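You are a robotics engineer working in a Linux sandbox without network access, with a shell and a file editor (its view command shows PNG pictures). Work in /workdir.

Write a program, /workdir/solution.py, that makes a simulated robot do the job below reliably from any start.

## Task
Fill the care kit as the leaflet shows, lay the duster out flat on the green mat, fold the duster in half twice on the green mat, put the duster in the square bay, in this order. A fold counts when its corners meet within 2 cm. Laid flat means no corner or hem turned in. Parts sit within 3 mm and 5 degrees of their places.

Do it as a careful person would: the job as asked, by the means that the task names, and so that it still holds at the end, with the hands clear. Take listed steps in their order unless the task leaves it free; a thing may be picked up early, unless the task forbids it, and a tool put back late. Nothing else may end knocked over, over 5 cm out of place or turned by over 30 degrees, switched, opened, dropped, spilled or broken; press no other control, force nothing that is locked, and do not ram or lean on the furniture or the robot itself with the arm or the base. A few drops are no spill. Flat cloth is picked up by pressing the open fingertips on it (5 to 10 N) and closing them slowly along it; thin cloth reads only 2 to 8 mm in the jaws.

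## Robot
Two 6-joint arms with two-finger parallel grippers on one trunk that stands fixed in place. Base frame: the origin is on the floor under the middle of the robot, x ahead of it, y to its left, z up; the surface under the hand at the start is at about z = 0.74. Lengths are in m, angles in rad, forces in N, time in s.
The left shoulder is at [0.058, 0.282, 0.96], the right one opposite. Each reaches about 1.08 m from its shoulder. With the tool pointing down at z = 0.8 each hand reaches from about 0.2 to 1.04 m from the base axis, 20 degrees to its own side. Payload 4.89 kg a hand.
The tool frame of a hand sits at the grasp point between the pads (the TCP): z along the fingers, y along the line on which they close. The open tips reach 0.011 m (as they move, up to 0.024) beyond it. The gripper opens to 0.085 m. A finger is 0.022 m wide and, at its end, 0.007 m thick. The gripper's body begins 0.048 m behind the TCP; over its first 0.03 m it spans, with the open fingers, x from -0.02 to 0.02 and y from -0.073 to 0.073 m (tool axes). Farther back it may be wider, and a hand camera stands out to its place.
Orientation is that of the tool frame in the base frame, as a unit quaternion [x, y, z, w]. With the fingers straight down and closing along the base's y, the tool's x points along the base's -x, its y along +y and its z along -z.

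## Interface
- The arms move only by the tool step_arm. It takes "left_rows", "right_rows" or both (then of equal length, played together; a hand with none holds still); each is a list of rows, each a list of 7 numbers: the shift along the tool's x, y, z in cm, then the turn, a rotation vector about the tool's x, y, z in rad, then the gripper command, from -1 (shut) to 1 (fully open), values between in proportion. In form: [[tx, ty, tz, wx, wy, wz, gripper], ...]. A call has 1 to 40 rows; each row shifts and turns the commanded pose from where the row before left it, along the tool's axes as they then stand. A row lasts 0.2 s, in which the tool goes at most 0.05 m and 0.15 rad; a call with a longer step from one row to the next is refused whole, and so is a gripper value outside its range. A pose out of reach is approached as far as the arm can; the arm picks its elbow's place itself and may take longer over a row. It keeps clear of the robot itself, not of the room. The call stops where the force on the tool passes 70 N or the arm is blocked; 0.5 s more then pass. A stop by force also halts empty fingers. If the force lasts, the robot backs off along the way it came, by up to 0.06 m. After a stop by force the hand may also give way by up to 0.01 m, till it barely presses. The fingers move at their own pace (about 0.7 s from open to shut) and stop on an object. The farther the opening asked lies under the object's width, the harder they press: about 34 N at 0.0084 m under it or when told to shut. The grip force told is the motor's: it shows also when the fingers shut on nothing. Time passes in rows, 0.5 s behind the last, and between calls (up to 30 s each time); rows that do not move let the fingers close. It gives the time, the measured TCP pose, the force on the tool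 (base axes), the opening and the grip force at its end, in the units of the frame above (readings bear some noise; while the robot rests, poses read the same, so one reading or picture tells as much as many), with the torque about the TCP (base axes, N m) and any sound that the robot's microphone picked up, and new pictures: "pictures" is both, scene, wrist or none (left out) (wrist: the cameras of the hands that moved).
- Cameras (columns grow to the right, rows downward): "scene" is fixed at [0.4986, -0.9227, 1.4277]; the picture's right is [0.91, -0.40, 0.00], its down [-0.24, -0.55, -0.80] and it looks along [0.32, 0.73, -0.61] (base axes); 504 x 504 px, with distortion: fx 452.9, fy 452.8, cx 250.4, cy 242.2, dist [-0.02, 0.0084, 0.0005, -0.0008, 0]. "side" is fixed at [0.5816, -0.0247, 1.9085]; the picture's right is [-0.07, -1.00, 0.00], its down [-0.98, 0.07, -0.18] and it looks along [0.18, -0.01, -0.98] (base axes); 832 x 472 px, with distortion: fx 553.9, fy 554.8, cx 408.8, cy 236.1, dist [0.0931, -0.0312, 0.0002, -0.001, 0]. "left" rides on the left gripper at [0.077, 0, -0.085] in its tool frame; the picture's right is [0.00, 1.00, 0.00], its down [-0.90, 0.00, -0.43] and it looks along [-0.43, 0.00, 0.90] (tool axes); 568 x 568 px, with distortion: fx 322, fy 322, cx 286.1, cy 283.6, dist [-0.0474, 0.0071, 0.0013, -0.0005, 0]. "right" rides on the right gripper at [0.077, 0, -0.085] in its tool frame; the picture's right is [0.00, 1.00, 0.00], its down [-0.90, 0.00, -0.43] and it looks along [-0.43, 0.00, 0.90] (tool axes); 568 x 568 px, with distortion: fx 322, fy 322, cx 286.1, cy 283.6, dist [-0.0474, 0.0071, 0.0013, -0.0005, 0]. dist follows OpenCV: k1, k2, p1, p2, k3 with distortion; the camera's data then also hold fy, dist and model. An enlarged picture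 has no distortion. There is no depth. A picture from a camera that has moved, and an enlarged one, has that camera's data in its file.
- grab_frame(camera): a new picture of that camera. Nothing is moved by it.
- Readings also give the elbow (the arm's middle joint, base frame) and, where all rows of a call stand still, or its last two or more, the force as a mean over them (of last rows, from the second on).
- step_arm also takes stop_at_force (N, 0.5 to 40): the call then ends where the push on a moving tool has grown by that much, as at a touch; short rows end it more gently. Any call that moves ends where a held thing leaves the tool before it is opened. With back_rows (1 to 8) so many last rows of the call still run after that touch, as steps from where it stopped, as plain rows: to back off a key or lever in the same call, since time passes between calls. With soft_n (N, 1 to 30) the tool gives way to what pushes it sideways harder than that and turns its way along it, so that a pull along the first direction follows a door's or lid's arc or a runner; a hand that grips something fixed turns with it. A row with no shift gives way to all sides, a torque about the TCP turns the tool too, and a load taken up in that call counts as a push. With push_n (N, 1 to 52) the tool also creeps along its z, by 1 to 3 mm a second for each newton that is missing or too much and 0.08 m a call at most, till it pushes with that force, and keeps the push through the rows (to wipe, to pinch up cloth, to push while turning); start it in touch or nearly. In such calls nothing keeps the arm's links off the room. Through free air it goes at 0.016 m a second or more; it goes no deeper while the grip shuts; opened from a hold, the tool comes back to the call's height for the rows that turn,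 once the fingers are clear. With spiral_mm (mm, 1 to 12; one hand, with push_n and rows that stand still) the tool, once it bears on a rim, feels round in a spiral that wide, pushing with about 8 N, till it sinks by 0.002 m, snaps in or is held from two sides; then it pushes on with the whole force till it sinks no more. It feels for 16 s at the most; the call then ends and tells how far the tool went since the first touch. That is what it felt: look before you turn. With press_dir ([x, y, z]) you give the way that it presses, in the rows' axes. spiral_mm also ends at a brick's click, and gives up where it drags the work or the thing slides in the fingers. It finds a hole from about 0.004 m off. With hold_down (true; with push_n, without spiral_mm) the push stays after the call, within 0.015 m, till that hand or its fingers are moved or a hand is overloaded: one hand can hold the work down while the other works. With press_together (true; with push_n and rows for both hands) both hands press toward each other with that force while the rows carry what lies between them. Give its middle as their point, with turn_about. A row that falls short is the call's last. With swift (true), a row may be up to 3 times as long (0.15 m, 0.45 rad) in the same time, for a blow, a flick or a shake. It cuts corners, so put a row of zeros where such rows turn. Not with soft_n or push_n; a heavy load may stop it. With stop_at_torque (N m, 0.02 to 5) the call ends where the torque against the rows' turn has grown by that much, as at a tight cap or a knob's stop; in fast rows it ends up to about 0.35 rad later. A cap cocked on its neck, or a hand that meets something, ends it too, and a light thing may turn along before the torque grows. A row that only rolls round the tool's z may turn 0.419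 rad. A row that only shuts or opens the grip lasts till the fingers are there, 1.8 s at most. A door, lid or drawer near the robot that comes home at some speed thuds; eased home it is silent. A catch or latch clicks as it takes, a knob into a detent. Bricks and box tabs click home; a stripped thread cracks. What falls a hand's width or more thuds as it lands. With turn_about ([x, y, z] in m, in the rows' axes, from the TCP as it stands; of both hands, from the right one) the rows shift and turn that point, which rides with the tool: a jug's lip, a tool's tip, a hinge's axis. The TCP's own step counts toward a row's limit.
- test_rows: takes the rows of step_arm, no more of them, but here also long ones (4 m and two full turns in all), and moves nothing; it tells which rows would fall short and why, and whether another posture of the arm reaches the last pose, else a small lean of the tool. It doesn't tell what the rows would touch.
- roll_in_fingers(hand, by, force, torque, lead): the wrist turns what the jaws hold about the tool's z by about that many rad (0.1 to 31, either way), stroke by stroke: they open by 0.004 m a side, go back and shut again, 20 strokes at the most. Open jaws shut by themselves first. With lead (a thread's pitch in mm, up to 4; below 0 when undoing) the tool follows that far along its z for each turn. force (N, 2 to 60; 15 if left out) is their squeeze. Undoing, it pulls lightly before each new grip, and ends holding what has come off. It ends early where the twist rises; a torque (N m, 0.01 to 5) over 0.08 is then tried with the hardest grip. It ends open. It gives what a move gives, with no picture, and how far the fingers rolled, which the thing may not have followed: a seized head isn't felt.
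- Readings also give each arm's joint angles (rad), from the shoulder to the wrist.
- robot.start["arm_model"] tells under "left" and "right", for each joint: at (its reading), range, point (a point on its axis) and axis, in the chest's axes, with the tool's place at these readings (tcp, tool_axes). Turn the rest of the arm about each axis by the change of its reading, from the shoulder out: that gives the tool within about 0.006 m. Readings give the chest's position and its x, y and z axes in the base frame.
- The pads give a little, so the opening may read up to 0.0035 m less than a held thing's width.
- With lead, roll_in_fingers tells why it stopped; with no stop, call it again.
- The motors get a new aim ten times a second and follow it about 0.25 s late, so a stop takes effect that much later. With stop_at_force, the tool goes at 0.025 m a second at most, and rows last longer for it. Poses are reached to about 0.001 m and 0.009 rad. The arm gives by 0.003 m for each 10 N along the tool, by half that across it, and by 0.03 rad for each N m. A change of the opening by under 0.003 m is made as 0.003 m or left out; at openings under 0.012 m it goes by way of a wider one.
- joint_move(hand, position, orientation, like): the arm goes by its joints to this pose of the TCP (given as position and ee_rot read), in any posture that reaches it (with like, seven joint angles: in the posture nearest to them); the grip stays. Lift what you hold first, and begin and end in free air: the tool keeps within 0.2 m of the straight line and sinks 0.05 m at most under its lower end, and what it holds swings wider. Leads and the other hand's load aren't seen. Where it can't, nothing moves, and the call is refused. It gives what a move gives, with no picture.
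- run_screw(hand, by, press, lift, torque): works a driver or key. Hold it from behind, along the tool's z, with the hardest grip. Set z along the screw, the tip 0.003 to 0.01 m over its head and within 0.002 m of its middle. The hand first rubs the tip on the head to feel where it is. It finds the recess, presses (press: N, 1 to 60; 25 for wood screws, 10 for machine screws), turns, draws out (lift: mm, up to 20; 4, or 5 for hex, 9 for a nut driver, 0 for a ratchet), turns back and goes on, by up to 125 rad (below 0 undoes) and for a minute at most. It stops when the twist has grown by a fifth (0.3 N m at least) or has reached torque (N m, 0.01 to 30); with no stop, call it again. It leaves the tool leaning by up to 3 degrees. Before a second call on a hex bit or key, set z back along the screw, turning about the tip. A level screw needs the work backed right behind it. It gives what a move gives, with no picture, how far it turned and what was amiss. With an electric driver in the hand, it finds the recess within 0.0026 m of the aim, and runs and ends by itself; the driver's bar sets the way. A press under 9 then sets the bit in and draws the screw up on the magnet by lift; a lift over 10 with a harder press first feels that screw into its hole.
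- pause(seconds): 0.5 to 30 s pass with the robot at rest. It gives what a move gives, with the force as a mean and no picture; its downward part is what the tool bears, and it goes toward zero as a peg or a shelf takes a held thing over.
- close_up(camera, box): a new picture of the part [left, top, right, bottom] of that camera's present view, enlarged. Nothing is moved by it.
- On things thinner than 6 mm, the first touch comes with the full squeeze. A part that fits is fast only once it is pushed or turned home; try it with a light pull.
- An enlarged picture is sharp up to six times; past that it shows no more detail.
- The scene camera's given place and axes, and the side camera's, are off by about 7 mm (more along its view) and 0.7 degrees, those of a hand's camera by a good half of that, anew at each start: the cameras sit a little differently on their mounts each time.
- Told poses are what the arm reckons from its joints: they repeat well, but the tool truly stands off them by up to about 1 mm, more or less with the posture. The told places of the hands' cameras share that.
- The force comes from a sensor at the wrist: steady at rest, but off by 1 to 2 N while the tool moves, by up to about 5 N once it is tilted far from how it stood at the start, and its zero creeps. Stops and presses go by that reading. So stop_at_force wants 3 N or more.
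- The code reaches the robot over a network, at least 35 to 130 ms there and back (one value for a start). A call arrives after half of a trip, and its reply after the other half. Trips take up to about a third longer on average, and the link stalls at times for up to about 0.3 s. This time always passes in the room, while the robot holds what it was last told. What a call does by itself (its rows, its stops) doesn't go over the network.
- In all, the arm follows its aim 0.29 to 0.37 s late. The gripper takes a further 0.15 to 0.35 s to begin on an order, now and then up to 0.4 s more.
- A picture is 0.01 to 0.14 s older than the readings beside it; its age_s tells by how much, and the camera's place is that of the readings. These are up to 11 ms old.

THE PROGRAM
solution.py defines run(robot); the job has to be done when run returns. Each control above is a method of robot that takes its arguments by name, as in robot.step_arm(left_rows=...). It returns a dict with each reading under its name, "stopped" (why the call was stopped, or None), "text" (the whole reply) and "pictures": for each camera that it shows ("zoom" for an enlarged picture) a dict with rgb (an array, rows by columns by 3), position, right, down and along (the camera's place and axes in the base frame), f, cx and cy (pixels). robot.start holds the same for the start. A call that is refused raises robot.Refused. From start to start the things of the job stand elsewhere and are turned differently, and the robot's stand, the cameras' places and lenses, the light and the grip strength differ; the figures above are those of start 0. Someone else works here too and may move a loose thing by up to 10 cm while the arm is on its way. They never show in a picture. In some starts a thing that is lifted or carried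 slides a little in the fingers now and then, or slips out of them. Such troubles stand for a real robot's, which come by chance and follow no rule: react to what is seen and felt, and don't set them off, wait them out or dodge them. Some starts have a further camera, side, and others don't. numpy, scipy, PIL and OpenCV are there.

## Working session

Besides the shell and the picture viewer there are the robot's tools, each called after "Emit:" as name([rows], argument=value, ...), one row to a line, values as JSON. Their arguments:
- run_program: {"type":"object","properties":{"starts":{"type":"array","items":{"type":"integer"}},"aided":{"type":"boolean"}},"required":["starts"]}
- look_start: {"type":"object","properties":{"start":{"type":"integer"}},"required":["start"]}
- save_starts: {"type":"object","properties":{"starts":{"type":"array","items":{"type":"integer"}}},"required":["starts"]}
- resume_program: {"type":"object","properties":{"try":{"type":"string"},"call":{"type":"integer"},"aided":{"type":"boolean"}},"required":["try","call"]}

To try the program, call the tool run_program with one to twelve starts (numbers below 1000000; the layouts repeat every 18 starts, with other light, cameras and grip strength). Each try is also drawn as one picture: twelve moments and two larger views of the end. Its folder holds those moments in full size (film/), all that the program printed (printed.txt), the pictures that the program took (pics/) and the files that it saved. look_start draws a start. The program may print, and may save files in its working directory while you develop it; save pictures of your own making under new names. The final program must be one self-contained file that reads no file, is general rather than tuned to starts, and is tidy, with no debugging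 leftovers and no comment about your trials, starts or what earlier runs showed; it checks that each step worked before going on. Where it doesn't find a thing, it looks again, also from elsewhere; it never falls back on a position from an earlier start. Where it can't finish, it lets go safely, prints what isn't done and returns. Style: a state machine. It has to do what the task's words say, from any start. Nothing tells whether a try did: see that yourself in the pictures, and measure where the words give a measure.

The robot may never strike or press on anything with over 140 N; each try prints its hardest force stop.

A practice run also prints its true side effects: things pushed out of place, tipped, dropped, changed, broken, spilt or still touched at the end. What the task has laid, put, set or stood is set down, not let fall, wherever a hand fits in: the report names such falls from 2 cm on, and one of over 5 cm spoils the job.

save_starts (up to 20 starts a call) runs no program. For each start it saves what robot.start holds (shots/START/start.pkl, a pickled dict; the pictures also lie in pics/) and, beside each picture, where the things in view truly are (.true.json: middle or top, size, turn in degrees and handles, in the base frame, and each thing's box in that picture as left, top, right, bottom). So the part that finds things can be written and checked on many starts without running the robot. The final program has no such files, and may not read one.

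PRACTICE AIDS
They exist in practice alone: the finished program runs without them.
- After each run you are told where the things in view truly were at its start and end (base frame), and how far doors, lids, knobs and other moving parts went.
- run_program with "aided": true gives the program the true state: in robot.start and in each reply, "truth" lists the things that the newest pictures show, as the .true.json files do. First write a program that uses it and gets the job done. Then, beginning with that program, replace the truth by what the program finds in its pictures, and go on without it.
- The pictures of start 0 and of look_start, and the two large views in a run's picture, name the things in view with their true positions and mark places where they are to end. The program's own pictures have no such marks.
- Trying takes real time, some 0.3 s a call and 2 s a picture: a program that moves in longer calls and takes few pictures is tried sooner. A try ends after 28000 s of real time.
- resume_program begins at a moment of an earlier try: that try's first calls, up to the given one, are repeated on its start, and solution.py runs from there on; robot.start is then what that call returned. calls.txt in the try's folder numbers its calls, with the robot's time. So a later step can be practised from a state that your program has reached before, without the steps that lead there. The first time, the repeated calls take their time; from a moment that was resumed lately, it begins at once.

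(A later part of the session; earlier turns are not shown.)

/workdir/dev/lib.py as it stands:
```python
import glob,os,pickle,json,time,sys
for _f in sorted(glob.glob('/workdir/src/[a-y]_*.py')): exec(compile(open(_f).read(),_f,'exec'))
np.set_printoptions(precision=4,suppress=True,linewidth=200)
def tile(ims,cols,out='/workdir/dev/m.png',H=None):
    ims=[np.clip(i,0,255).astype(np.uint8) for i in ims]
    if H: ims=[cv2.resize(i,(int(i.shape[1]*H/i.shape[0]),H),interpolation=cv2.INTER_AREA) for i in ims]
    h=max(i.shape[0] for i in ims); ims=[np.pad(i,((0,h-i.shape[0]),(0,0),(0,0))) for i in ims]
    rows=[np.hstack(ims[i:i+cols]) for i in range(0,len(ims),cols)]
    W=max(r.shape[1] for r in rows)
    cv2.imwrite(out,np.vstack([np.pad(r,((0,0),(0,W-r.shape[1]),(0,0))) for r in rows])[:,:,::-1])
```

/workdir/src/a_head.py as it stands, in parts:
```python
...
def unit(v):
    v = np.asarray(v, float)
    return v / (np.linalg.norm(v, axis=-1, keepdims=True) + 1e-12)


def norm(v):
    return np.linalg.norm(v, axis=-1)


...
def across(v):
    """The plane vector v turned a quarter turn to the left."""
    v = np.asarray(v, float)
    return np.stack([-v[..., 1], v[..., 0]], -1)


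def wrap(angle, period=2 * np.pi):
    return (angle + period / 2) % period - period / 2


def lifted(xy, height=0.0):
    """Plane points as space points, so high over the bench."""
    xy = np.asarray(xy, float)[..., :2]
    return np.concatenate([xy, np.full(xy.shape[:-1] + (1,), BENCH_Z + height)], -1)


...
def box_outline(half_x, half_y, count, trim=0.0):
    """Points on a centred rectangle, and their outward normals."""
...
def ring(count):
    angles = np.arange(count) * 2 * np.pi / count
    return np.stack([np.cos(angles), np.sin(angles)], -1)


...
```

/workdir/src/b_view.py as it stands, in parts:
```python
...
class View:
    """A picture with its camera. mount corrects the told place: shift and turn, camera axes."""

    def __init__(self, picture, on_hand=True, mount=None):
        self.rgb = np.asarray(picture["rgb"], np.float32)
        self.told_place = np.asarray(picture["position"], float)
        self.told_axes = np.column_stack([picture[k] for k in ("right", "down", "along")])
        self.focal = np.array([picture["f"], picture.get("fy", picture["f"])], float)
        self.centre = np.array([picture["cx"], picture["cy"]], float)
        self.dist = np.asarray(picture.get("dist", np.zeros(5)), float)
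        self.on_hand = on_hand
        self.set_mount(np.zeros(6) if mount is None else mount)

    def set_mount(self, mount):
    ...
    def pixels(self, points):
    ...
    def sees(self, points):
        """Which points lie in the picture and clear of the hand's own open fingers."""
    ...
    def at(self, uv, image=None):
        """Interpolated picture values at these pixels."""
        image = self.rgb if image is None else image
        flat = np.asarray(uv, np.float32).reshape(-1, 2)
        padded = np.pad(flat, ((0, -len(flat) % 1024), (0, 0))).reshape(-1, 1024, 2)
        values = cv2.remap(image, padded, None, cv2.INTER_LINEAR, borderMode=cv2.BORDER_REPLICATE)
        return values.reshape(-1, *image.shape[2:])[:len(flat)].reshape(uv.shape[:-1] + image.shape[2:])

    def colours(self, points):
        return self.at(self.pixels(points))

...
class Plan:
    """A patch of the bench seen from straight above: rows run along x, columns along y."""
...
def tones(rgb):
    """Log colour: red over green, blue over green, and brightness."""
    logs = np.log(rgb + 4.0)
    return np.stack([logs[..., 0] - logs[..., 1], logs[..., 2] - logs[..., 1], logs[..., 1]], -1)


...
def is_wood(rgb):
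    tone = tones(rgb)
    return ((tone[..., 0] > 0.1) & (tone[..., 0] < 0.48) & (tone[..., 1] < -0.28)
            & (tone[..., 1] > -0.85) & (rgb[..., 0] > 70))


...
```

View /workdir/dev/m.png

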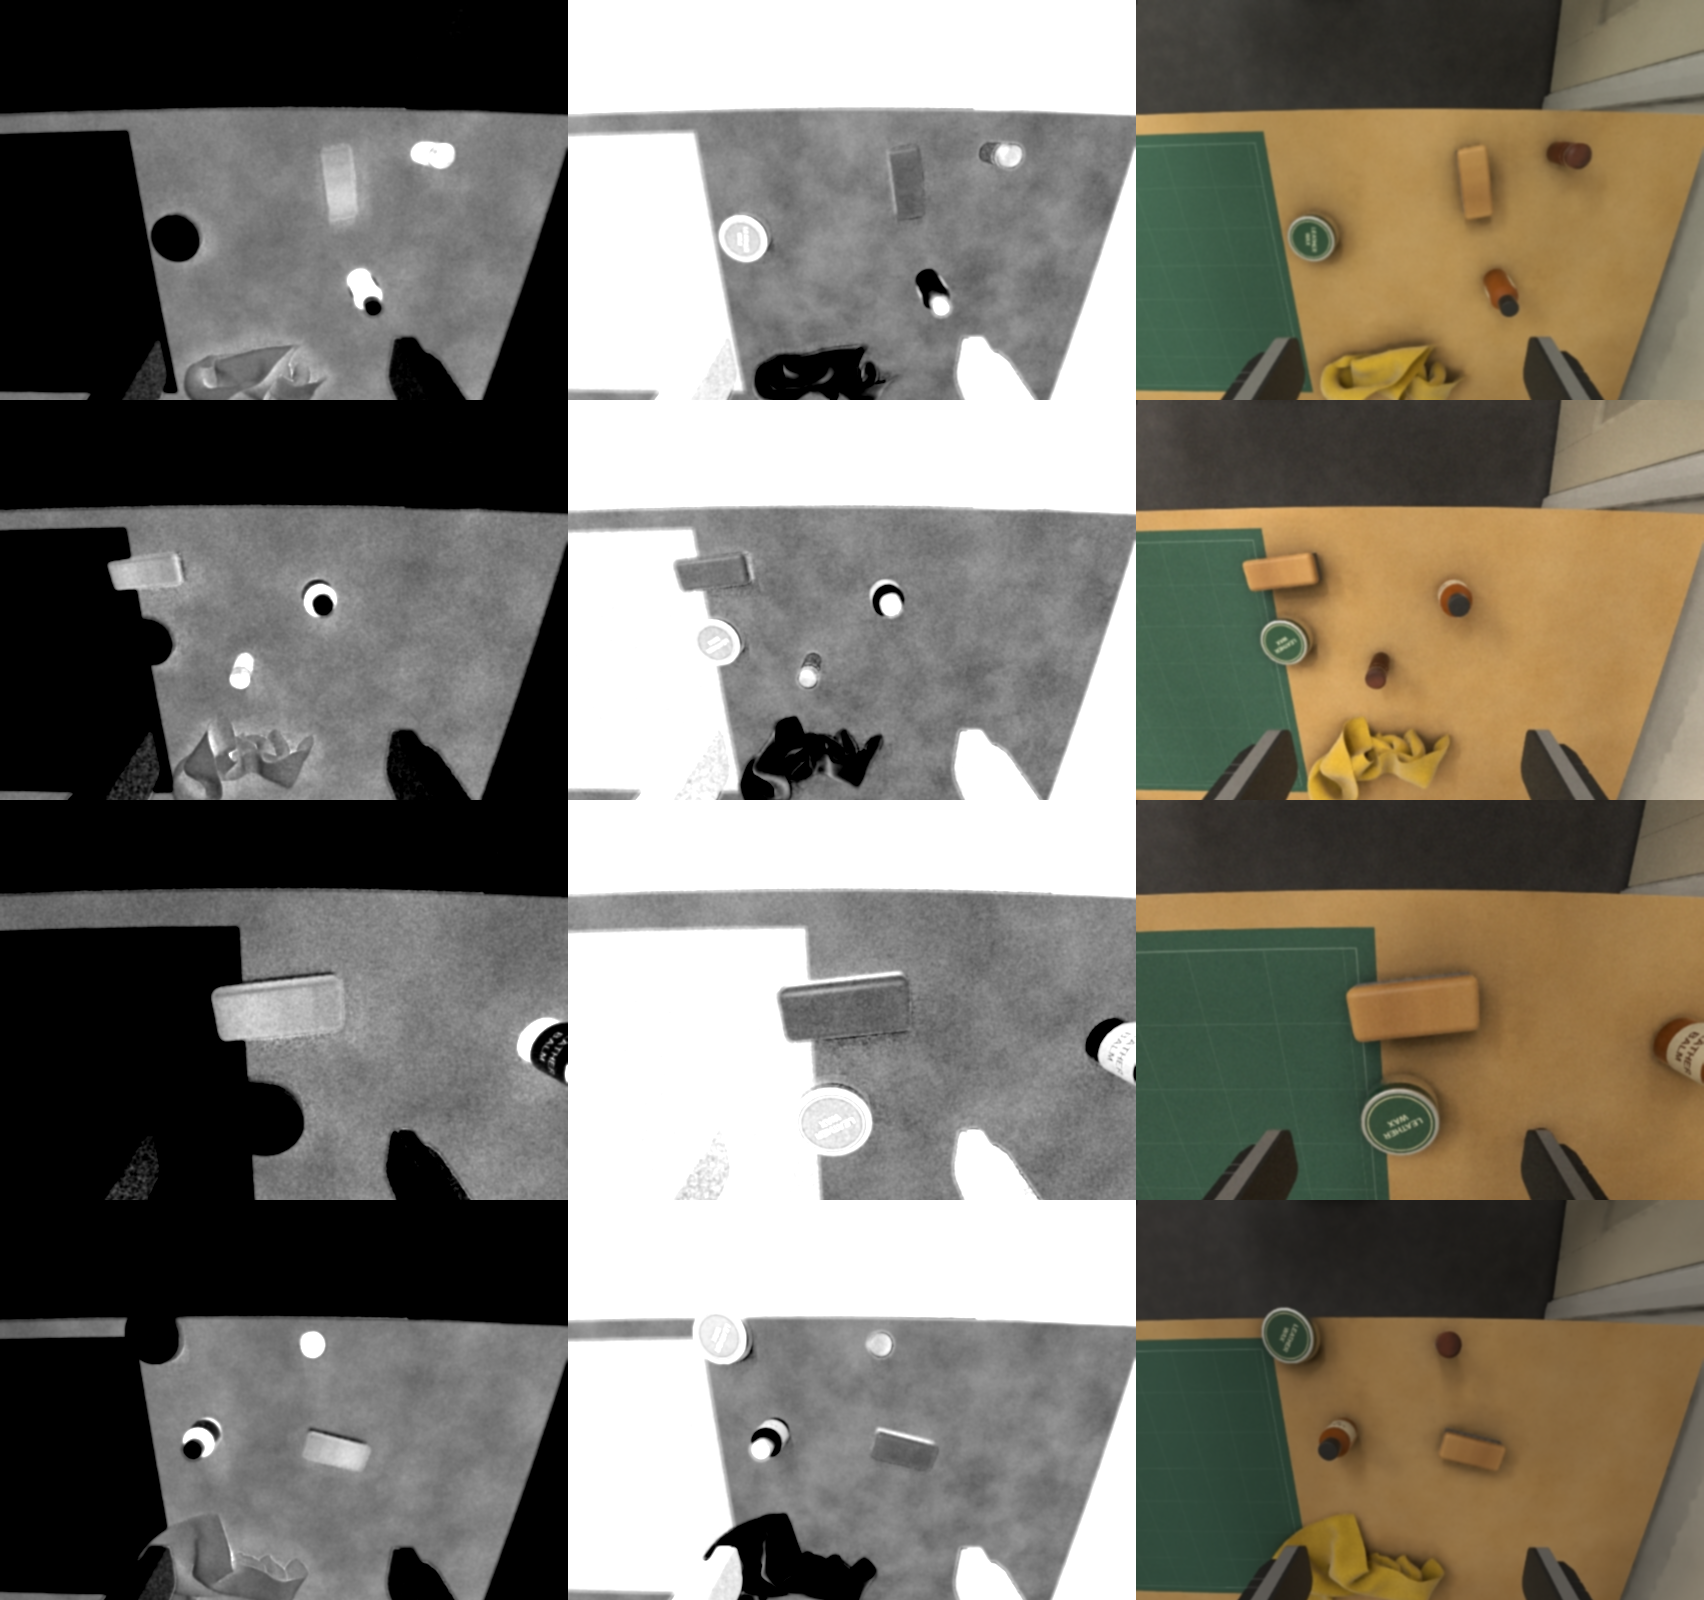

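```bash
cd /workdir; cat > dev/v3.py <<'EOF'
exec(open('/workdir/dev/lib.py').read())
M=pickle.load(open('/workdir/dev/mounts.pkl','rb'))
ims=[]
for n in ['wax tin','horsehair brush','balm bottle','edge slicker']:
    C=[]
    for d in sorted(glob.glob('/workdir/runs/010_*')):
        D=pickle.load(open(d+'/data.pkl','rb')); mat,mount=M[d,'l']
        t=[t for t in D['start']['truth'] if t['name']==n][0] if 'truth' in D['start'] else None
        for k in ['wax tin','horsehair brush','balm bottle','edge slicker']:
            v=View(D[k]['pic'],mount=mount); p=np.array(t['centre'])
            if v.sees(p) and v.sees(p+[0,0,0.04]) and (np.abs(v.pixels(p)-284)<230).all():
                r=p-v.place; C.append((norm(r[:2])/abs(r[2]),v,p,t))
    C.sort(key=lambda c:-c[0])
    for _,v,p,t in C[:4]:
        # vertical plane through the axis, facing the camera
        u=np.append(across(unit((p-v.place)[:2])),0)
        a,b=np.meshgrid(np.arange(-0.045,0.045,0.00025),np.arange(0.10,-0.015,-0.00025))
        P=np.array([p[0],p[1],0.74])+a[...,None]*u+b[...,None]*UP
        im=v.colours(P)
        for h in range(0,9): im[int((0.1-h*0.01)/0.00025),:25]=(255,0,0)
        for h in range(-4,5): im[-15:,int((0.045+h*0.01)/0.00025)]=(255,0,0)
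        ims.append(im)
tile(ims,4,H=380)
EOF
python dev/v3.py
```

```text
(no output)
```

View /workdir/dev/m.png

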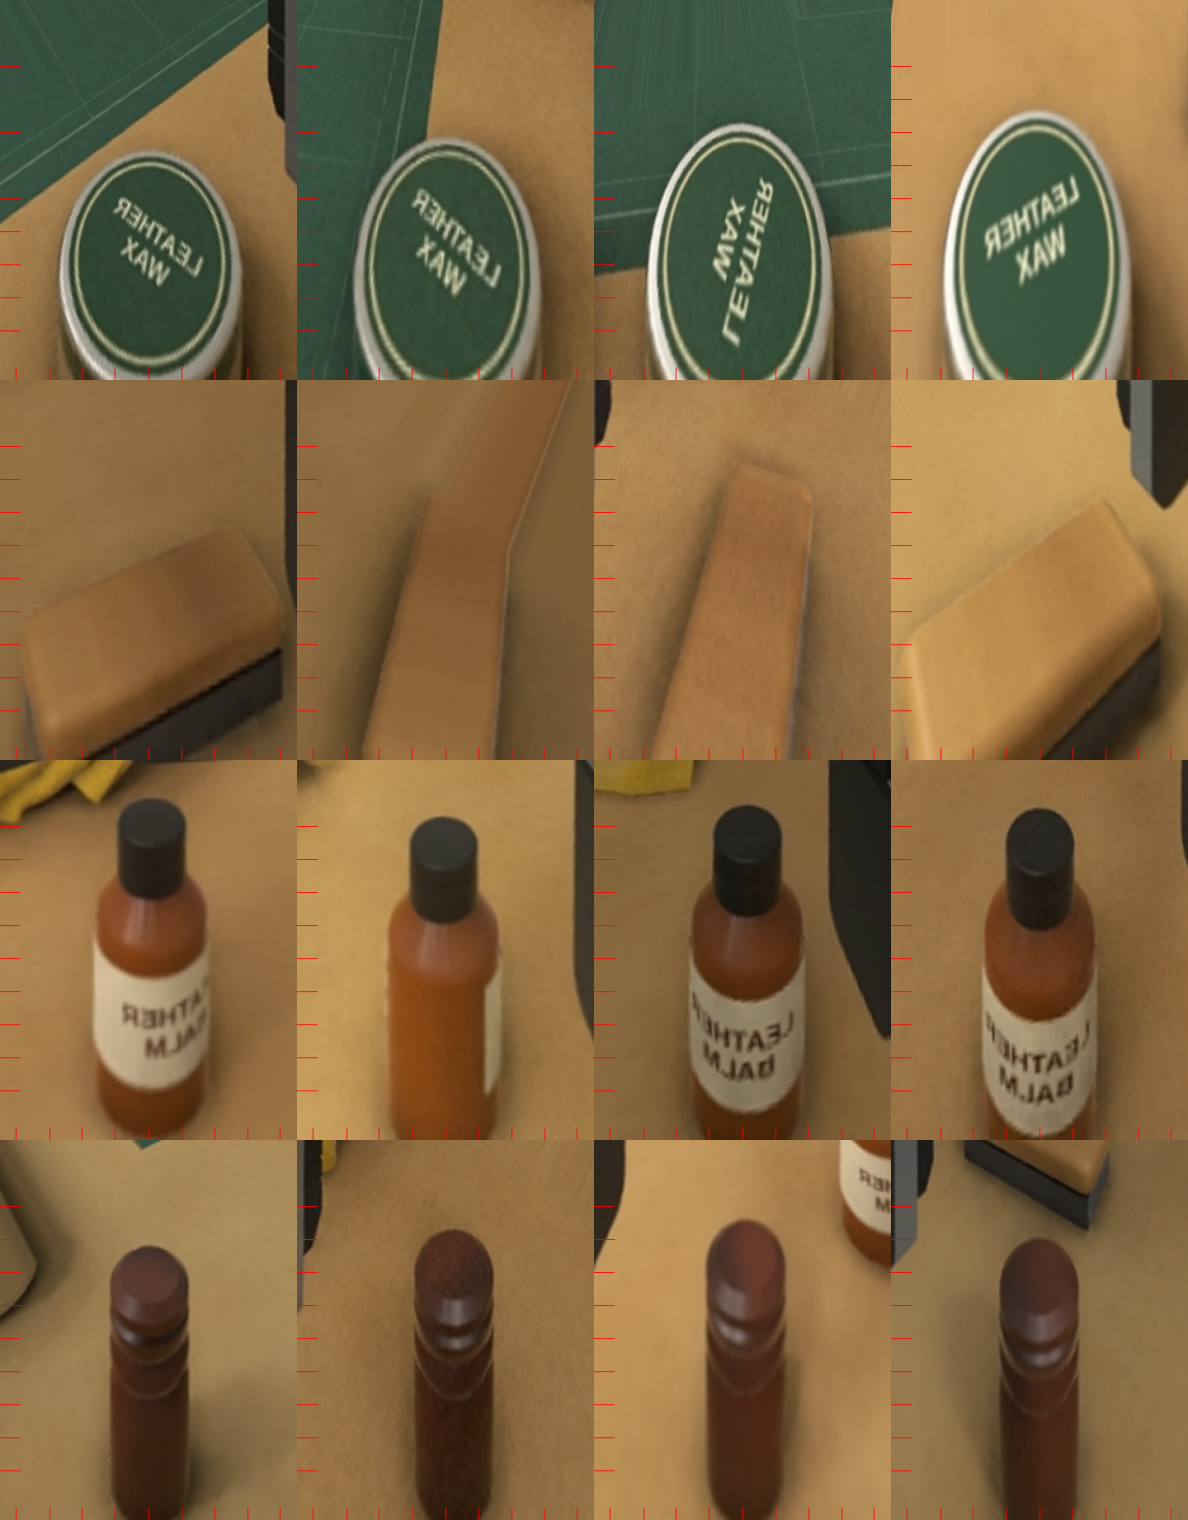

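```bash
cd /workdir; cat > src/c_parts.py <<'EOF'


# ---------------------------------------------------------------- the parts of the kit

# Colours as tones less the bench's tone: their middle and their spread.
PAINTS = {
    "beech": ((0.085, -0.05, -0.1), (0.03, 0.09, 0.55)),
    "lid": ((-1.05, 0.1, -0.65), (0.22, 0.16, 0.6)),
    "steel": ((-0.24, 0.38, 0.1), (0.12, 0.1, 0.45)),
    "amber": ((0.42, -0.45, -0.7), (0.17, 0.3, 0.5)),
    "label": ((-0.13, 0.25, 0.1), (0.1, 0.1, 0.5)),
    "black": ((-0.2, 0.4, -1.2), (0.09, 0.12, 0.45)),
    "rosewood": ((0.35, 0.05, -1.15), (0.16, 0.2, 0.45)),
}


def likeness(view, paint):
    """For each pixel, from 0 to 1, how like the paint it is."""
    if paint not in view.likeness:
        middle, spread = PAINTS[paint]
        off = np.sum(((view.tone - middle) / spread) ** 2, -1)
        view.likeness[paint] = (1 / (1 + (off / 3.5) ** 3)).astype(np.float32)
    return view.likeness[paint]


def lathed(paints, *profile):
    """Surface samples of a turned shape, its profile given as (radius, height) from below."""
    points, facets = [], []
    for a, b in zip(np.array(profile[:-1]), np.array(profile[1:])):
        count = int(np.ceil(norm(b - a) / 0.0025))
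        for share in (np.arange(count) + 0.5) / count:
            radius, height = a + share * (b - a)
            around = ring(int(radius * 2000) + 6)
            slope = (b - a) * 2 * np.pi * radius / count / len(around)
            points.append(np.column_stack([radius * around, np.full(len(around), height)]))
            facets.append(np.column_stack([slope[1] * around, np.full(len(around), -slope[0])]))
    return paints, np.concatenate(points), np.concatenate(facets)


def block(paints, half, height):
    """Surface samples of a box whose middle is so high."""
    points, facets = [], []
    for axis in range(3):
        counts = np.where(np.arange(3) == axis, 1, np.ceil(np.divide(half, 0.00125))).astype(int)
        grid = (np.indices(counts).reshape(3, -1).T + 0.5) / counts * 2 - 1
        for normal in (np.eye(3)[axis], -np.eye(3)[axis]):
            points.append((grid + normal) * half + height * UP)
            facets.append(np.tile(normal * 4 * np.prod(half) / half[axis] / len(grid), (len(grid), 1)))
    return paints, np.concatenate(points), np.concatenate(facets)


class Part:
    """Size, grasp height of the fingertips, pocket (in the tray's frame) and looks of a part."""

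    def __init__(self, name, length, width, height, tips, pocket, skin):
        self.name, self.length, self.width, self.height = name, length, width, height
        self.tips, self.pocket, self.skin = tips, np.array(pocket), skin
        self.round = length == width


PARTS = (
    Part("brush", 0.076, 0.032, 0.032, 0.0165, (0.1027, 0.0083),
         [block(["beech"], (0.0375, 0.0155, 0.007), 0.0245)]),
    Part("tin", 0.055, 0.055, 0.026, 0.0145, (0.1027, 0.0657),
         [lathed(["lid"], (0.0205, 0.026), (0.0, 0.026)),
          lathed(["steel"], (0.0275, 0.022), (0.0265, 0.0255), (0.0245, 0.026))]),
    Part("slicker", 0.024, 0.024, 0.062, 0.019, (0.1027, -0.0796),
         [lathed(["rosewood"], (0.0, 0.0), (0.012, 0.0), (0.012, 0.058), (0.009, 0.062), (0.0, 0.062))]),
    Part("bottle", 0.034, 0.034, 0.078, 0.019, (0.1027, -0.0378),
         [lathed(["amber", "label"], (0.0, 0.0), (0.017, 0.0), (0.017, 0.046)),
          lathed(["amber"], (0.017, 0.046), (0.017, 0.052), (0.012, 0.059)),
          lathed(["black"], (0.0105, 0.061), (0.0105, 0.078), (0.0, 0.078))]),
)


def match_part(part, views, poses, floor, lying):
    """For each pose (x, y, yaw): the area in pixels that fits the part's looks, and the whole area."""
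    fitting, whole = np.zeros((2, len(poses)))
    turns = Rot.from_euler("z", poses[:, 2:]) * Rot.from_euler("y", np.pi / 2 * lying)
    turns = turns.as_matrix().transpose(0, 2, 1)
    middles = lifted(poses, floor + (part.width if lying else part.height) / 2)[:, None]
    for paints, points, facets in part.skin:
        points, facets = middles + (points - part.height / 2 * UP) @ turns, facets @ turns
        for view in views:
            rays = view.place - points
            area = np.maximum(np.sum(facets * rays, -1), 0) / norm(rays) ** 3 * view.focal[0] ** 2
            area *= view.sees(points)
            uv = view.pixels(points)
            fitting += np.sum(area * np.max([view.at(uv, likeness(view, p)) for p in paints], 0), -1)
            whole += area.sum(-1)
    return fitting, whole


def fit_part(part, views, start, floor=0.0, lying=False):
    """Climbs from the place start to the pose that fits best. Gives (pose, fitting area, share)."""
    turnable = lying or not part.round
    poses = np.array([[*start, yaw] for yaw in np.arange(0, 2 * np.pi, 0.4 if turnable else 7)])
    moves = (np.indices((3, 3, 3)).reshape(3, -1).T - 1) * (1, 1, 25)
    moves = moves[(moves[:, 2] == 0) | turnable & ~moves[:, :2].any(1)]
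    step = 0.008
    while step > 0.0002:
        fitting, whole = match_part(part, views, poses, floor, lying)
        best = np.argmax(2 * fitting - whole)
        if len(poses) == len(moves) and not moves[best].any():
            step /= 2
        pose, area, share = poses[best], fitting[best], fitting[best] / (whole[best] + 1e-9)
        poses = pose + step * moves
    return pose, area, share


def spot_part(part, view, region):
    """Rough places, best first, where the picture shows the part's main paint within the plan region."""
    points = lifted(region.xy, part.height * 0.8)
    paint = max(part.skin, key=lambda s: len(s[1]))[0][0]
    votes = view.at(view.pixels(points), likeness(view, paint)) * view.sees(points)
    votes = ndimage.gaussian_filter(votes, 0.3 * part.width / region.cell, mode="constant")
    peaks = (votes == ndimage.maximum_filter(votes, int(0.05 / region.cell))) & (votes > 0.2)
    return region.xy[peaks][np.argsort(-votes[peaks])][:4]
EOF
python - <<'EOF'
import re
s=open('/workdir/src/b_view.py').read()
s=s.replace('''    def __init__(self, picture, on_hand=True, mount=None):
        self.rgb = np.asarray(picture["rgb"], np.float32)
''','''    def __init__(self, picture, on_hand=True, mount=None, bench=None):
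        self.rgb = np.asarray(picture["rgb"], np.float32)
        self.tone = tones(cv2.GaussianBlur(self.rgb, (0, 0), 0.8)) - (0.0 if bench is None else bench)
        self.likeness = {}
''').replace('''"""A picture with its camera. mount corrects the told place: shift and turn, camera axes."""''','''"""A picture with its camera.

    mount corrects the camera's told place (shift and turn, in its own axes); bench is the tone
    in which this camera shows the bench.
    """''')
open('/workdir/src/b_view.py','w').write(s)
EOF
cat > dev/t_parts.py <<'EOF'
exec(open('/workdir/dev/lib.py').read())
M=pickle.load(open('/workdir/dev/mounts.pkl','rb'))
N={'brush':'horsehair brush','tin':'wax tin','slicker':'edge slicker','bottle':'balm bottle'}
for d in sorted(glob.glob('/workdir/runs/010_*')):
    D=pickle.load(open(d+'/data.pkl','rb')); mat,mount=M[d,'l']
    rgb=D['l0']['pic']['rgb'].astype(np.float32); bench=np.median(tones(rgb[is_wood(rgb)]),0)
    S=[View(D[k]['pic'],mount=mount,bench=bench) for k in ('survey0','survey1')]
    R=Plan((0.76,mat[1]+0.25),0.19,0.42,0.004)
    for p in PARTS:
        t=[t for t in D[N[p.name]]['truth'] if t['name']==N[p.name]][0]; tp=np.array(t['centre'][:2])
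        t0=time.process_time()
        F=[fit_part(p,S[:1],s) for s in spot_part(p,S[0],R)]
        s=d[-7:]+' %-8s'%p.name+' '.join('(%.0f,%.2f,%.0f)'%(1000*norm(f[0][:2]-tp),f[2],f[1]) for f in F)
        v=View(D[N[p.name]]['pic'],mount=mount,bench=bench)
        f=max(F,key=lambda f:f[2])
        f2=fit_part(p,[v],f[0][:2]); f3=fit_part(p,[v,S[0]],f[0][:2]); f4=fit_part(p,[v,S[0]],f[0][:2],lying=True)
        print(s,'| close',np.round(1000*(f2[0][:2]-tp),1),'%.2f'%f2[2],'' if p.round else '%.1f'%np.degrees(wrap(f2[0][2]-np.radians(t['yaw']+90),np.pi)),'both %.2f/%.0f lying %.2f/%.0f'%(f3[2],f3[1],f4[2],f4[1]),'%.1fs'%(time.process_time()-t0))
EOF
python dev/t_parts.py
```

```text
Still running in the background as job /tmp/bash_jobs.1000/55f3a63707f9 (pid 2272).
```

```bash
cd /workdir; kill -- -$(cat /tmp/bash_jobs.1000/55f3a63707f9/pid); python - <<'EOF'
s=open('/workdir/src/c_parts.py').read()
a=s.index('    moves = (np.indices((3, 3, 3))'); b=s.index('def spot_part')
s=s[:a]+'''    moves = np.vstack([np.zeros(3), np.pad(ring(6), ((0, 0), (0, 1)))] + [(0, 0, 25), (0, 0, -25)] * turnable)
    step = 0.008
    for count in range(40):
        fitting, whole = match_part(part, views, poses, floor, lying)
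        best = np.argmax(2 * fitting - whole)
        pose, area, share = poses[best], fitting[best], fitting[best] / (whole[best] + 1e-9)
        if count and best == 0:
            step /= 2
        if step < 0.0002:
            break
        poses = pose + step * moves
    return pose, area, share


'''+s[b:]
open('/workdir/src/c_parts.py','w').write(s)
EOF
timeout 300 python -u dev/t_parts.py
```

```text
_start0 brush   (4,0.96,1789) (256,0.40,410) (242,0.35,461) (313,0.62,4) | close [-0.6  0.3] 0.94 -0.6 both 0.94/7857 lying 0.96/3613 0.3s
_start0 tin     (176,0.00,0) | close [ 141.  -105.5] 0.00  both 0.00/0 lying 0.00/0 0.1s
_start0 slicker (1,0.85,571) (162,0.30,200) (326,0.15,84) | close [-0.1  0.1] 0.85  both 0.85/2534 lying 0.52/2245 0.1s
_start0 bottle  (1,0.75,824) (165,0.15,170) | close [ 0.9 -0.4] 0.73  both 0.73/3780 lying 0.40/2995 0.3s
start11 brush   (1,0.95,1497) (142,0.19,235) (123,0.21,270) (363,0.00,0) | close [-1.4 -0.3] 0.95 0.3 both 0.95/7597 lying 0.96/3786 0.3s
start11 tin     (194,0.00,0) (0,0.58,613) | close [ 0.2 -0.8] 0.85  both 0.80/4404 lying 0.56/1064 0.1s
start11 slicker (0,0.84,541) | close [-0.5  0. ] 0.86  both 0.86/2529 lying 0.55/2354 0.1s
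start11 bottle  (2,0.72,753) (142,0.15,158) | close [ 2.4 -0.4] 0.73  both 0.73/3626 lying 0.36/2751 0.3s
start12 brush   (2,0.98,1645) (246,0.42,525) (251,0.39,437) (2,0.98,1645) | close [1.  1.6] 0.99 0.1 both 0.98/7855 lying 0.98/3252 0.3s
start12 tin     (1,0.78,1041) (333,0.00,0) | close [0.1 1.1] 0.85  both 0.83/4710 lying 0.51/724 0.1s
start12 slicker (2,0.81,504) (85,0.27,179) (235,0.11,58) | close [0.8 1.1] 0.83  both 0.82/2267 lying 0.51/2131 0.1s
start12 bottle  (3,0.73,786) (90,0.14,150) | close [0.4 0.5] 0.81  both 0.78/3736 lying 0.41/2919 0.2s
start17 brush   (1,0.97,1683) (174,0.33,642) (156,0.43,508) (86,0.31,402) | close [-0.8  0.1] 0.98 1.0 both 0.97/8340 lying 0.94/3896 0.3s
start17 tin     (287,0.00,0) | close [ 211.  -194.8] 0.00  both 0.00/0 lying 0.00/0 0.1s
start17 slicker (0,0.89,402) (236,0.28,189) | close [-0.1 -0.1] 0.87  both 0.88/2506 lying 0.52/2442 0.1s
start17 bottle  (1,0.80,730) | close [1.5 0.7] 0.75  both 0.76/3899 lying 0.41/3152 0.2s
_start3 brush   (3,0.70,1102) (322,0.34,299) (341,0.28,249) (209,0.20,362) | close [-2.   8.8] 0.89 0.3 both 0.88/7356 lying 0.93/3173 0.3s
_start3 tin     (194,0.00,0) | close [ 137.  -136.7] 0.00  both 0.00/0 lying 0.00/0 0.1s
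_start3 slicker (1,0.69,458) | close [-1.5  1. ] 0.83  both 0.80/2281 lying 0.50/2178 0.1s
_start3 bottle  (1,0.73,708) | close [0.6 0.4] 0.78  both 0.77/3674 lying 0.37/2837 0.2s
_start4 brush   (6,0.95,1740) (242,0.31,318) (189,0.29,421) (361,0.72,30) | close [0.4 1.9] 0.92 -0.8 both 0.92/7474 lying 0.96/3468 0.3s
_start4 tin     (386,0.00,0) (502,0.00,0) | close [ 125.  -364.9] 0.00  both 0.00/0 lying 0.00/0 0.1s
_start4 slicker (1,0.82,508) (103,0.32,213) | close [1.2 1.4] 0.88  both 0.86/2527 lying 0.53/2315 0.1s
_start4 bottle  (4,0.74,808) (114,0.14,151) | close [3.1 0.6] 0.79  both 0.77/3928 lying 0.39/2776 0.2s
_start7 brush   (2,0.96,1597) (318,0.69,206) (168,0.24,397) (164,0.32,407) | close [0.3 1.9] 0.96 0.0 both 0.96/7821 lying 0.99/3459 0.3s
_start7 tin     (28,0.24,174) (117,0.00,0) (128,0.00,0) (50,0.24,132) | close [0.4 1.1] 0.84  both 0.78/3856 lying 0.28/146 0.1s
_start7 slicker (2,0.78,482) (94,0.22,136) | close [0.4 1.7] 0.82  both 0.81/2315 lying 0.49/2085 0.1s
_start7 bottle  (3,0.70,736) (88,0.15,161) | close [2.1 1.3] 0.76  both 0.74/3677 lying 0.41/3054 0.3s
_start8 brush   (2,0.95,1623) (168,0.25,313) (134,0.27,429) (282,0.29,189) | close [0.5 1.4] 0.94 0.0 both 0.94/7651 lying 0.98/3482 0.3s
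_start8 tin     (279,0.00,0) (321,0.00,0) | close [ 259. -103.] 0.00  both 0.00/0 lying 0.00/0 0.1s
_start8 slicker (1,0.88,397) (149,0.24,153) | close [0.6 1.3] 0.83  both 0.84/2265 lying 0.50/2159 0.1s
_start8 bottle  (3,0.72,771) | close [2.  1.1] 0.79  both 0.76/3736 lying 0.41/2922 0.2s
```

```bash
cd /workdir; cat > dev/t_paint.py <<'EOF'
exec(open('/workdir/dev/lib.py').read())
M=pickle.load(open('/workdir/dev/mounts.pkl','rb'))
N={'brush':'horsehair brush','tin':'wax tin','slicker':'edge slicker','bottle':'balm bottle'}
S={}
for d in sorted(glob.glob('/workdir/runs/010_*')):
    D=pickle.load(open(d+'/data.pkl','rb')); mat,mount=M[d,'l']
    rgb=D['l0']['pic']['rgb'].astype(np.float32); bench=np.median(tones(rgb[is_wood(rgb)]),0)
    T={t['name']:t for t in D['start']['truth']}
    for k in ['survey0','survey1','l0']+list(N.values()):
        v=View(D[k]['pic'],mount=mount,bench=bench)
        for p in PARTS:
            t=T[N[p.name]]; R=Rot.from_euler('z',t['yaw']+90,degrees=True)
            for i,(paints,pts,fac) in enumerate(p.skin):
                P=R.apply(pts)+lifted(t['centre'][:2]); F=unit(R.apply(fac)); ok=v.sees(P)&((F*unit(v.place-P)).sum(1)>0.5)
                if p.name=='brush': ok&=(np.abs(pts[:,0])<0.034)&(np.abs(pts[:,1])<0.012)
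                S.setdefault(p.name+str(i),[]).append(v.at(v.pixels(P),v.tone)[ok])
            if p.name=='brush':
                o=box_outline(0.044,0.022,30)[0]; P=R.apply(np.c_[o,np.full(len(o),0.03)])+lifted(t['centre'][:2]); x=v.at(v.pixels(P),v.tone)[v.sees(P)]
                S.setdefault('around',[]).append(x[(np.abs(x[:,0])<0.15)&(np.abs(x[:,1])<0.2)])
        x=v.tone[::7,::7].reshape(-1,3); S.setdefault('mat',[]).append(x[(np.abs(x[:,0]+0.6)<0.2)&(np.abs(x[:,1]-0.27)<0.2)])
for k in S:
    S[k]=np.concatenate(S[k]); print(k,len(S[k]),np.round(np.percentile(S[k],[5,25,50,75,95],axis=0).T,2).tolist())
A,B=S['brush0'],S['around']
w=np.linalg.solve(np.cov(A.T)+np.cov(B.T),A.mean(0)-B.mean(0)); w/=w[0]; print(w,np.percentile(A@w,[1,5,50,95,99]),np.percentile(B@w,[1,5,50,95,99]))
ims=[]
for (i,j,sc) in ((0,1,1500),(0,2,1500)):
    im=np.full((600,600,3),255.)
    for k,col in (('around',(0,0,255)),('brush0',(255,0,0))):
        x=S[k][np.random.rand(len(S[k]))<6000/len(S[k])]; u=np.clip(300+x[:,i]*sc,0,599).astype(int); vv=np.clip(300-x[:,j]*(sc if j==1 else 250),0,599).astype(int); im[vv,u]=col
    ims.append(im)
for (i,j) in ((0,1),(0,2)):
    im=np.full((600,600,3),255.)
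    for k,col in (('mat',(0,255,255)),('tin0',(0,160,0)),('tin1',(150,150,150)),('slicker0',(255,0,255)),('bottle0',(255,128,0)),('bottle1',(255,0,0)),('bottle2',(0,0,0))):
        x=S[k][np.random.rand(len(S[k]))<5000/len(S[k])]; u=np.clip(375+x[:,i]*250,0,599).astype(int); vv=np.clip((300 if j==1 else 150)-x[:,j]*250,0,599).astype(int); im[vv,u]=col
    ims.append(im)
tile(ims,2)
EOF
python dev/t_paint.py
```

```text
brush0 11332 [[0.03, 0.06, 0.08, 0.09, 0.1], [-0.08, -0.06, -0.05, -0.04, 0.04], [-0.28, -0.2, -0.13, -0.05, 0.1]]
around 3885 [[-0.02, 0.0, 0.01, 0.02, 0.04], [-0.05, -0.02, 0.0, 0.02, 0.05], [-0.79, -0.37, -0.2, -0.09, 0.07]]
tin0 9083 [[-1.18, -0.64, -0.57, -0.45, -0.33], [0.07, 0.17, 0.2, 0.24, 0.31], [-0.78, -0.56, -0.48, -0.28, 0.11]]
tin1 3071 [[-0.34, -0.27, -0.24, -0.2, -0.13], [0.11, 0.3, 0.36, 0.39, 0.43], [-0.63, -0.12, 0.05, 0.21, 0.46]]
slicker0 4647 [[0.05, 0.17, 0.23, 0.28, 0.36], [-0.1, 0.07, 0.18, 0.24, 0.34], [-1.35, -1.12, -0.93, -0.8, -0.5]]
bottle0 1665 [[-0.15, -0.11, 0.07, 0.37, 0.4], [-0.67, -0.56, -0.02, 0.22, 0.27], [-1.13, -0.9, -0.55, -0.01, 0.22]]
bottle1 2810 [[0.13, 0.3, 0.34, 0.37, 0.41], [-0.65, -0.47, -0.31, -0.16, 0.02], [-0.97, -0.81, -0.71, -0.6, -0.36]]
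bottle2 2953 [[-0.22, -0.21, -0.19, -0.09, 0.04], [0.09, 0.26, 0.38, 0.4, 0.42], [-1.37, -1.13, -1.01, -0.89, -0.44]]
mat 52704 [[-0.65, -0.63, -0.62, -0.61, -0.56], [0.26, 0.27, 0.28, 0.29, 0.3], [-0.53, -0.44, -0.38, -0.32, -0.26]]
[1.     0.251  0.0508] [0.0255 0.0334 0.0582 0.0794 0.086 ] [-0.0588 -0.0268  0.0023  0.0208  0.0641]
```

View /workdir/dev/m.png

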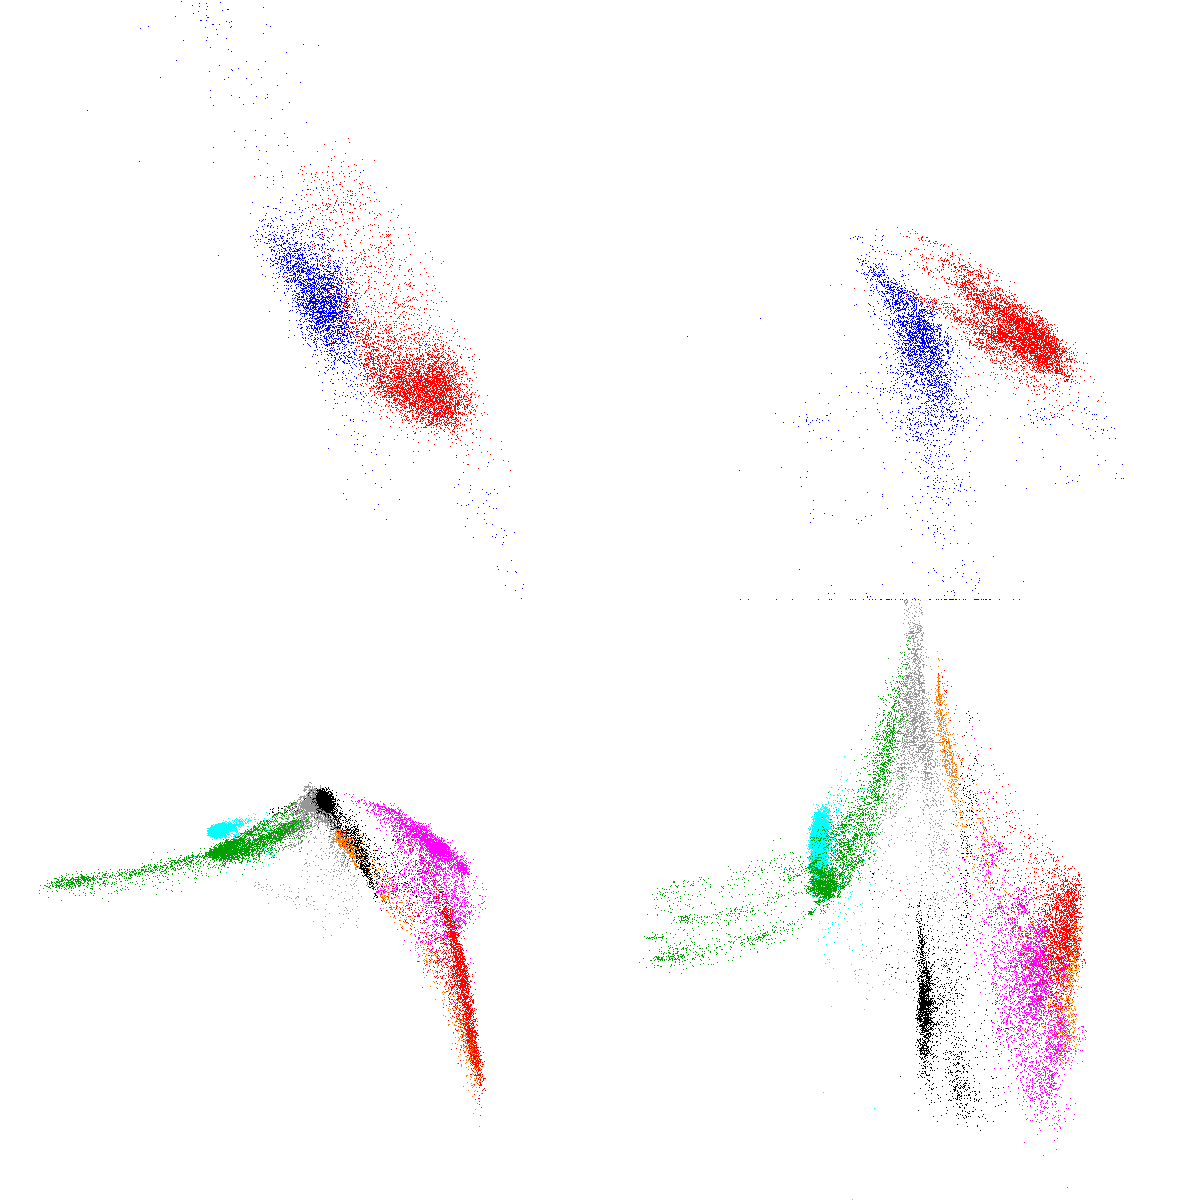

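```bash
cd /workdir; python - <<'EOF'
s=open('/workdir/src/c_parts.py').read()
a=s.index('# Colours as tones'); b=s.index('def lathed')
s=s[:a]+'''# Colours as limits (weights, low, high) on a pixel's tone less the bench's tone.
RED, BLUE, LIGHT = np.eye(3)
PAINTS = {
    "beech": ((RED + 0.25 * BLUE + 0.05 * LIGHT, 0.032, 0.13), (BLUE, -0.22, 0.14), (LIGHT, -0.7, 0.6)),
    "lid": ((RED, -1.6, -0.33), (BLUE - 0.2 * RED, 0.24, 0.36)),
    "steel": ((RED, -0.36, -0.14), (BLUE, 0.26, 0.52), (LIGHT, -0.45, 1.2)),
    "amber": ((RED, 0.2, 0.6), (BLUE, -0.9, -0.1), (LIGHT, -1.4, -0.15)),
    "label": ((RED, -0.18, -0.05), (BLUE, 0.12, 0.32), (LIGHT, -0.6, 0.7)),
    "black": ((RED, -0.28, -0.05), (BLUE, 0.22, 0.52), (LIGHT, -2.2, -0.65)),
    "rosewood": ((RED, 0.1, 0.48), (BLUE, -0.14, 0.42), (LIGHT, -1.8, -0.55)),
}


def likeness(view, paint):
    """For each pixel, from 0 to 1, how much of it shows the paint."""
    if paint not in view.likeness:
        within = [(view.tone @ weights > low) & (view.tone @ weights < high)
                  for weights, low, high in PAINTS[paint]]
        view.likeness[paint] = cv2.GaussianBlur(np.all(within, 0).astype(np.float32), (0, 0), 0.8)
    return view.likeness[paint]


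'''+s[b:]
s=s.replace('''    paint = max(part.skin, key=lambda s: len(s[1]))[0][0]
''','''    paint = part.skin[0][0][0]
''')
open('/workdir/src/c_parts.py','w').write(s)
EOF
timeout 300 python -u dev/t_parts.py | sort -k2,2 -s
```

```text
_start0 bottle  (1,0.72,790) | close [ 1.5 -0.6] 0.70  both 0.71/3645 lying 0.33/2481 0.2s
start11 bottle  (1,0.66,691) | close [ 2.2 -0.6] 0.70  both 0.69/3425 lying 0.30/2253 0.2s
start12 bottle  (4,0.67,723) | close [2.4 0.5] 0.78  both 0.75/3589 lying 0.35/2489 0.2s
start17 bottle  (1,0.74,673) | close [2.1 0.5] 0.73  both 0.73/3748 lying 0.34/2625 0.2s
_start3 bottle  (1,0.68,656) | close [0.6 0.4] 0.76  both 0.74/3538 lying 0.31/2370 0.2s
_start4 bottle  (4,0.68,745) | close [3.3 0.8] 0.76  both 0.73/3752 lying 0.35/2580 0.2s
_start7 bottle  (3,0.65,687) | close [2.5 1.1] 0.75  both 0.73/3600 lying 0.35/2613 0.2s
_start8 bottle  (4,0.67,718) | close [2.  1.1] 0.76  both 0.73/3579 lying 0.35/2523 0.2s
_start0 brush   (1,0.84,1565) | close [-1.5 -0.3] 0.97 0.2 both 0.94/7838 lying 0.93/3452 0.2s
start11 brush   (1,0.86,1343) | close [ 0.4 -0.7] 0.92 0.3 both 0.90/7229 lying 0.92/3605 0.2s
start12 brush   (1,0.97,1645) | close [-0.4 -0.3] 0.99 0.1 both 0.98/7898 lying 0.98/3187 0.2s
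start17 brush   (1,0.89,1564) | close [-0.6 -0. ] 0.96 0.1 both 0.95/8124 lying 0.91/3644 0.3s
_start3 brush   (1,0.85,1328) | close [-2.   2.1] 0.80 2.6 both 0.81/6761 lying 0.98/3236 0.2s
_start4 brush   (1,0.95,1752) | close [0.  1.2] 0.96 -0.3 both 0.96/7822 lying 0.94/3361 0.2s
_start7 brush   (1,0.90,1508) | close [-0.6  1.5] 0.95 0.4 both 0.94/7680 lying 0.99/3483 0.2s
_start8 brush   (1,0.90,1544) | close [-0.2  1.2] 0.94 0.4 both 0.93/7555 lying 0.98/3458 0.2s
_start0 slicker (1,0.90,603) (162,0.12,81) | close [ 0.1 -0.5] 0.85  both 0.86/2578 lying 0.51/2200 0.1s
start11 slicker (1,0.87,563) | close [-0.5  0. ] 0.90  both 0.89/2640 lying 0.55/2389 0.1s
start12 slicker (1,0.88,547) | close [0.6 0.9] 0.92  both 0.91/2492 lying 0.54/2282 0.1s
start17 slicker (0,0.92,413) (288,0.00,0) | close [ 0.  -0.3] 0.88  both 0.88/2530 lying 0.50/2326 0.1s
_start3 slicker (1,0.77,512) | close [-1.3  1.3] 0.82  both 0.81/2301 lying 0.49/2092 0.1s
_start4 slicker (1,0.86,538) | close [1.5 1.4] 0.90  both 0.89/2611 lying 0.54/2343 0.1s
_start7 slicker (2,0.85,526) | close [0.8 1.5] 0.84  both 0.84/2423 lying 0.49/2087 0.1s
_start8 slicker (1,0.89,403) | close [0.6 1.3] 0.85  both 0.86/2319 lying 0.50/2140 0.1s
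_start0 tin     (1,0.93,982) | close [ 0.4 -0.2] 0.88  both 0.88/4924 lying 0.55/1223 0.1s
start11 tin     (0,0.95,1000) | close [ 0.1 -0.6] 0.90  both 0.91/5021 lying 0.54/1077 0.1s
start12 tin     (0,0.88,1180) | close [-0.2  0.7] 0.90  both 0.89/5043 lying 0.46/727 0.1s
start17 tin     (1,0.90,1106) | close [ 0.4 -0.3] 0.85  both 0.86/5185 lying 0.52/1035 0.1s
_start3 tin     (1,0.90,872) | close [-1.   0.2] 0.89  both 0.89/4834 lying 0.53/1006 0.1s
_start4 tin     (2,0.93,945) | close [0.8 0.5] 0.91  both 0.91/5008 lying 0.59/1246 0.1s
_start7 tin     (1,0.92,590) | close [0.7 0.8] 0.92  both 0.92/4538 lying 0.64/1442 0.1s
_start8 tin     (0,0.92,1035) | close [0.4 1.2] 0.91  both 0.91/4895 lying 0.50/832 0.1s
```

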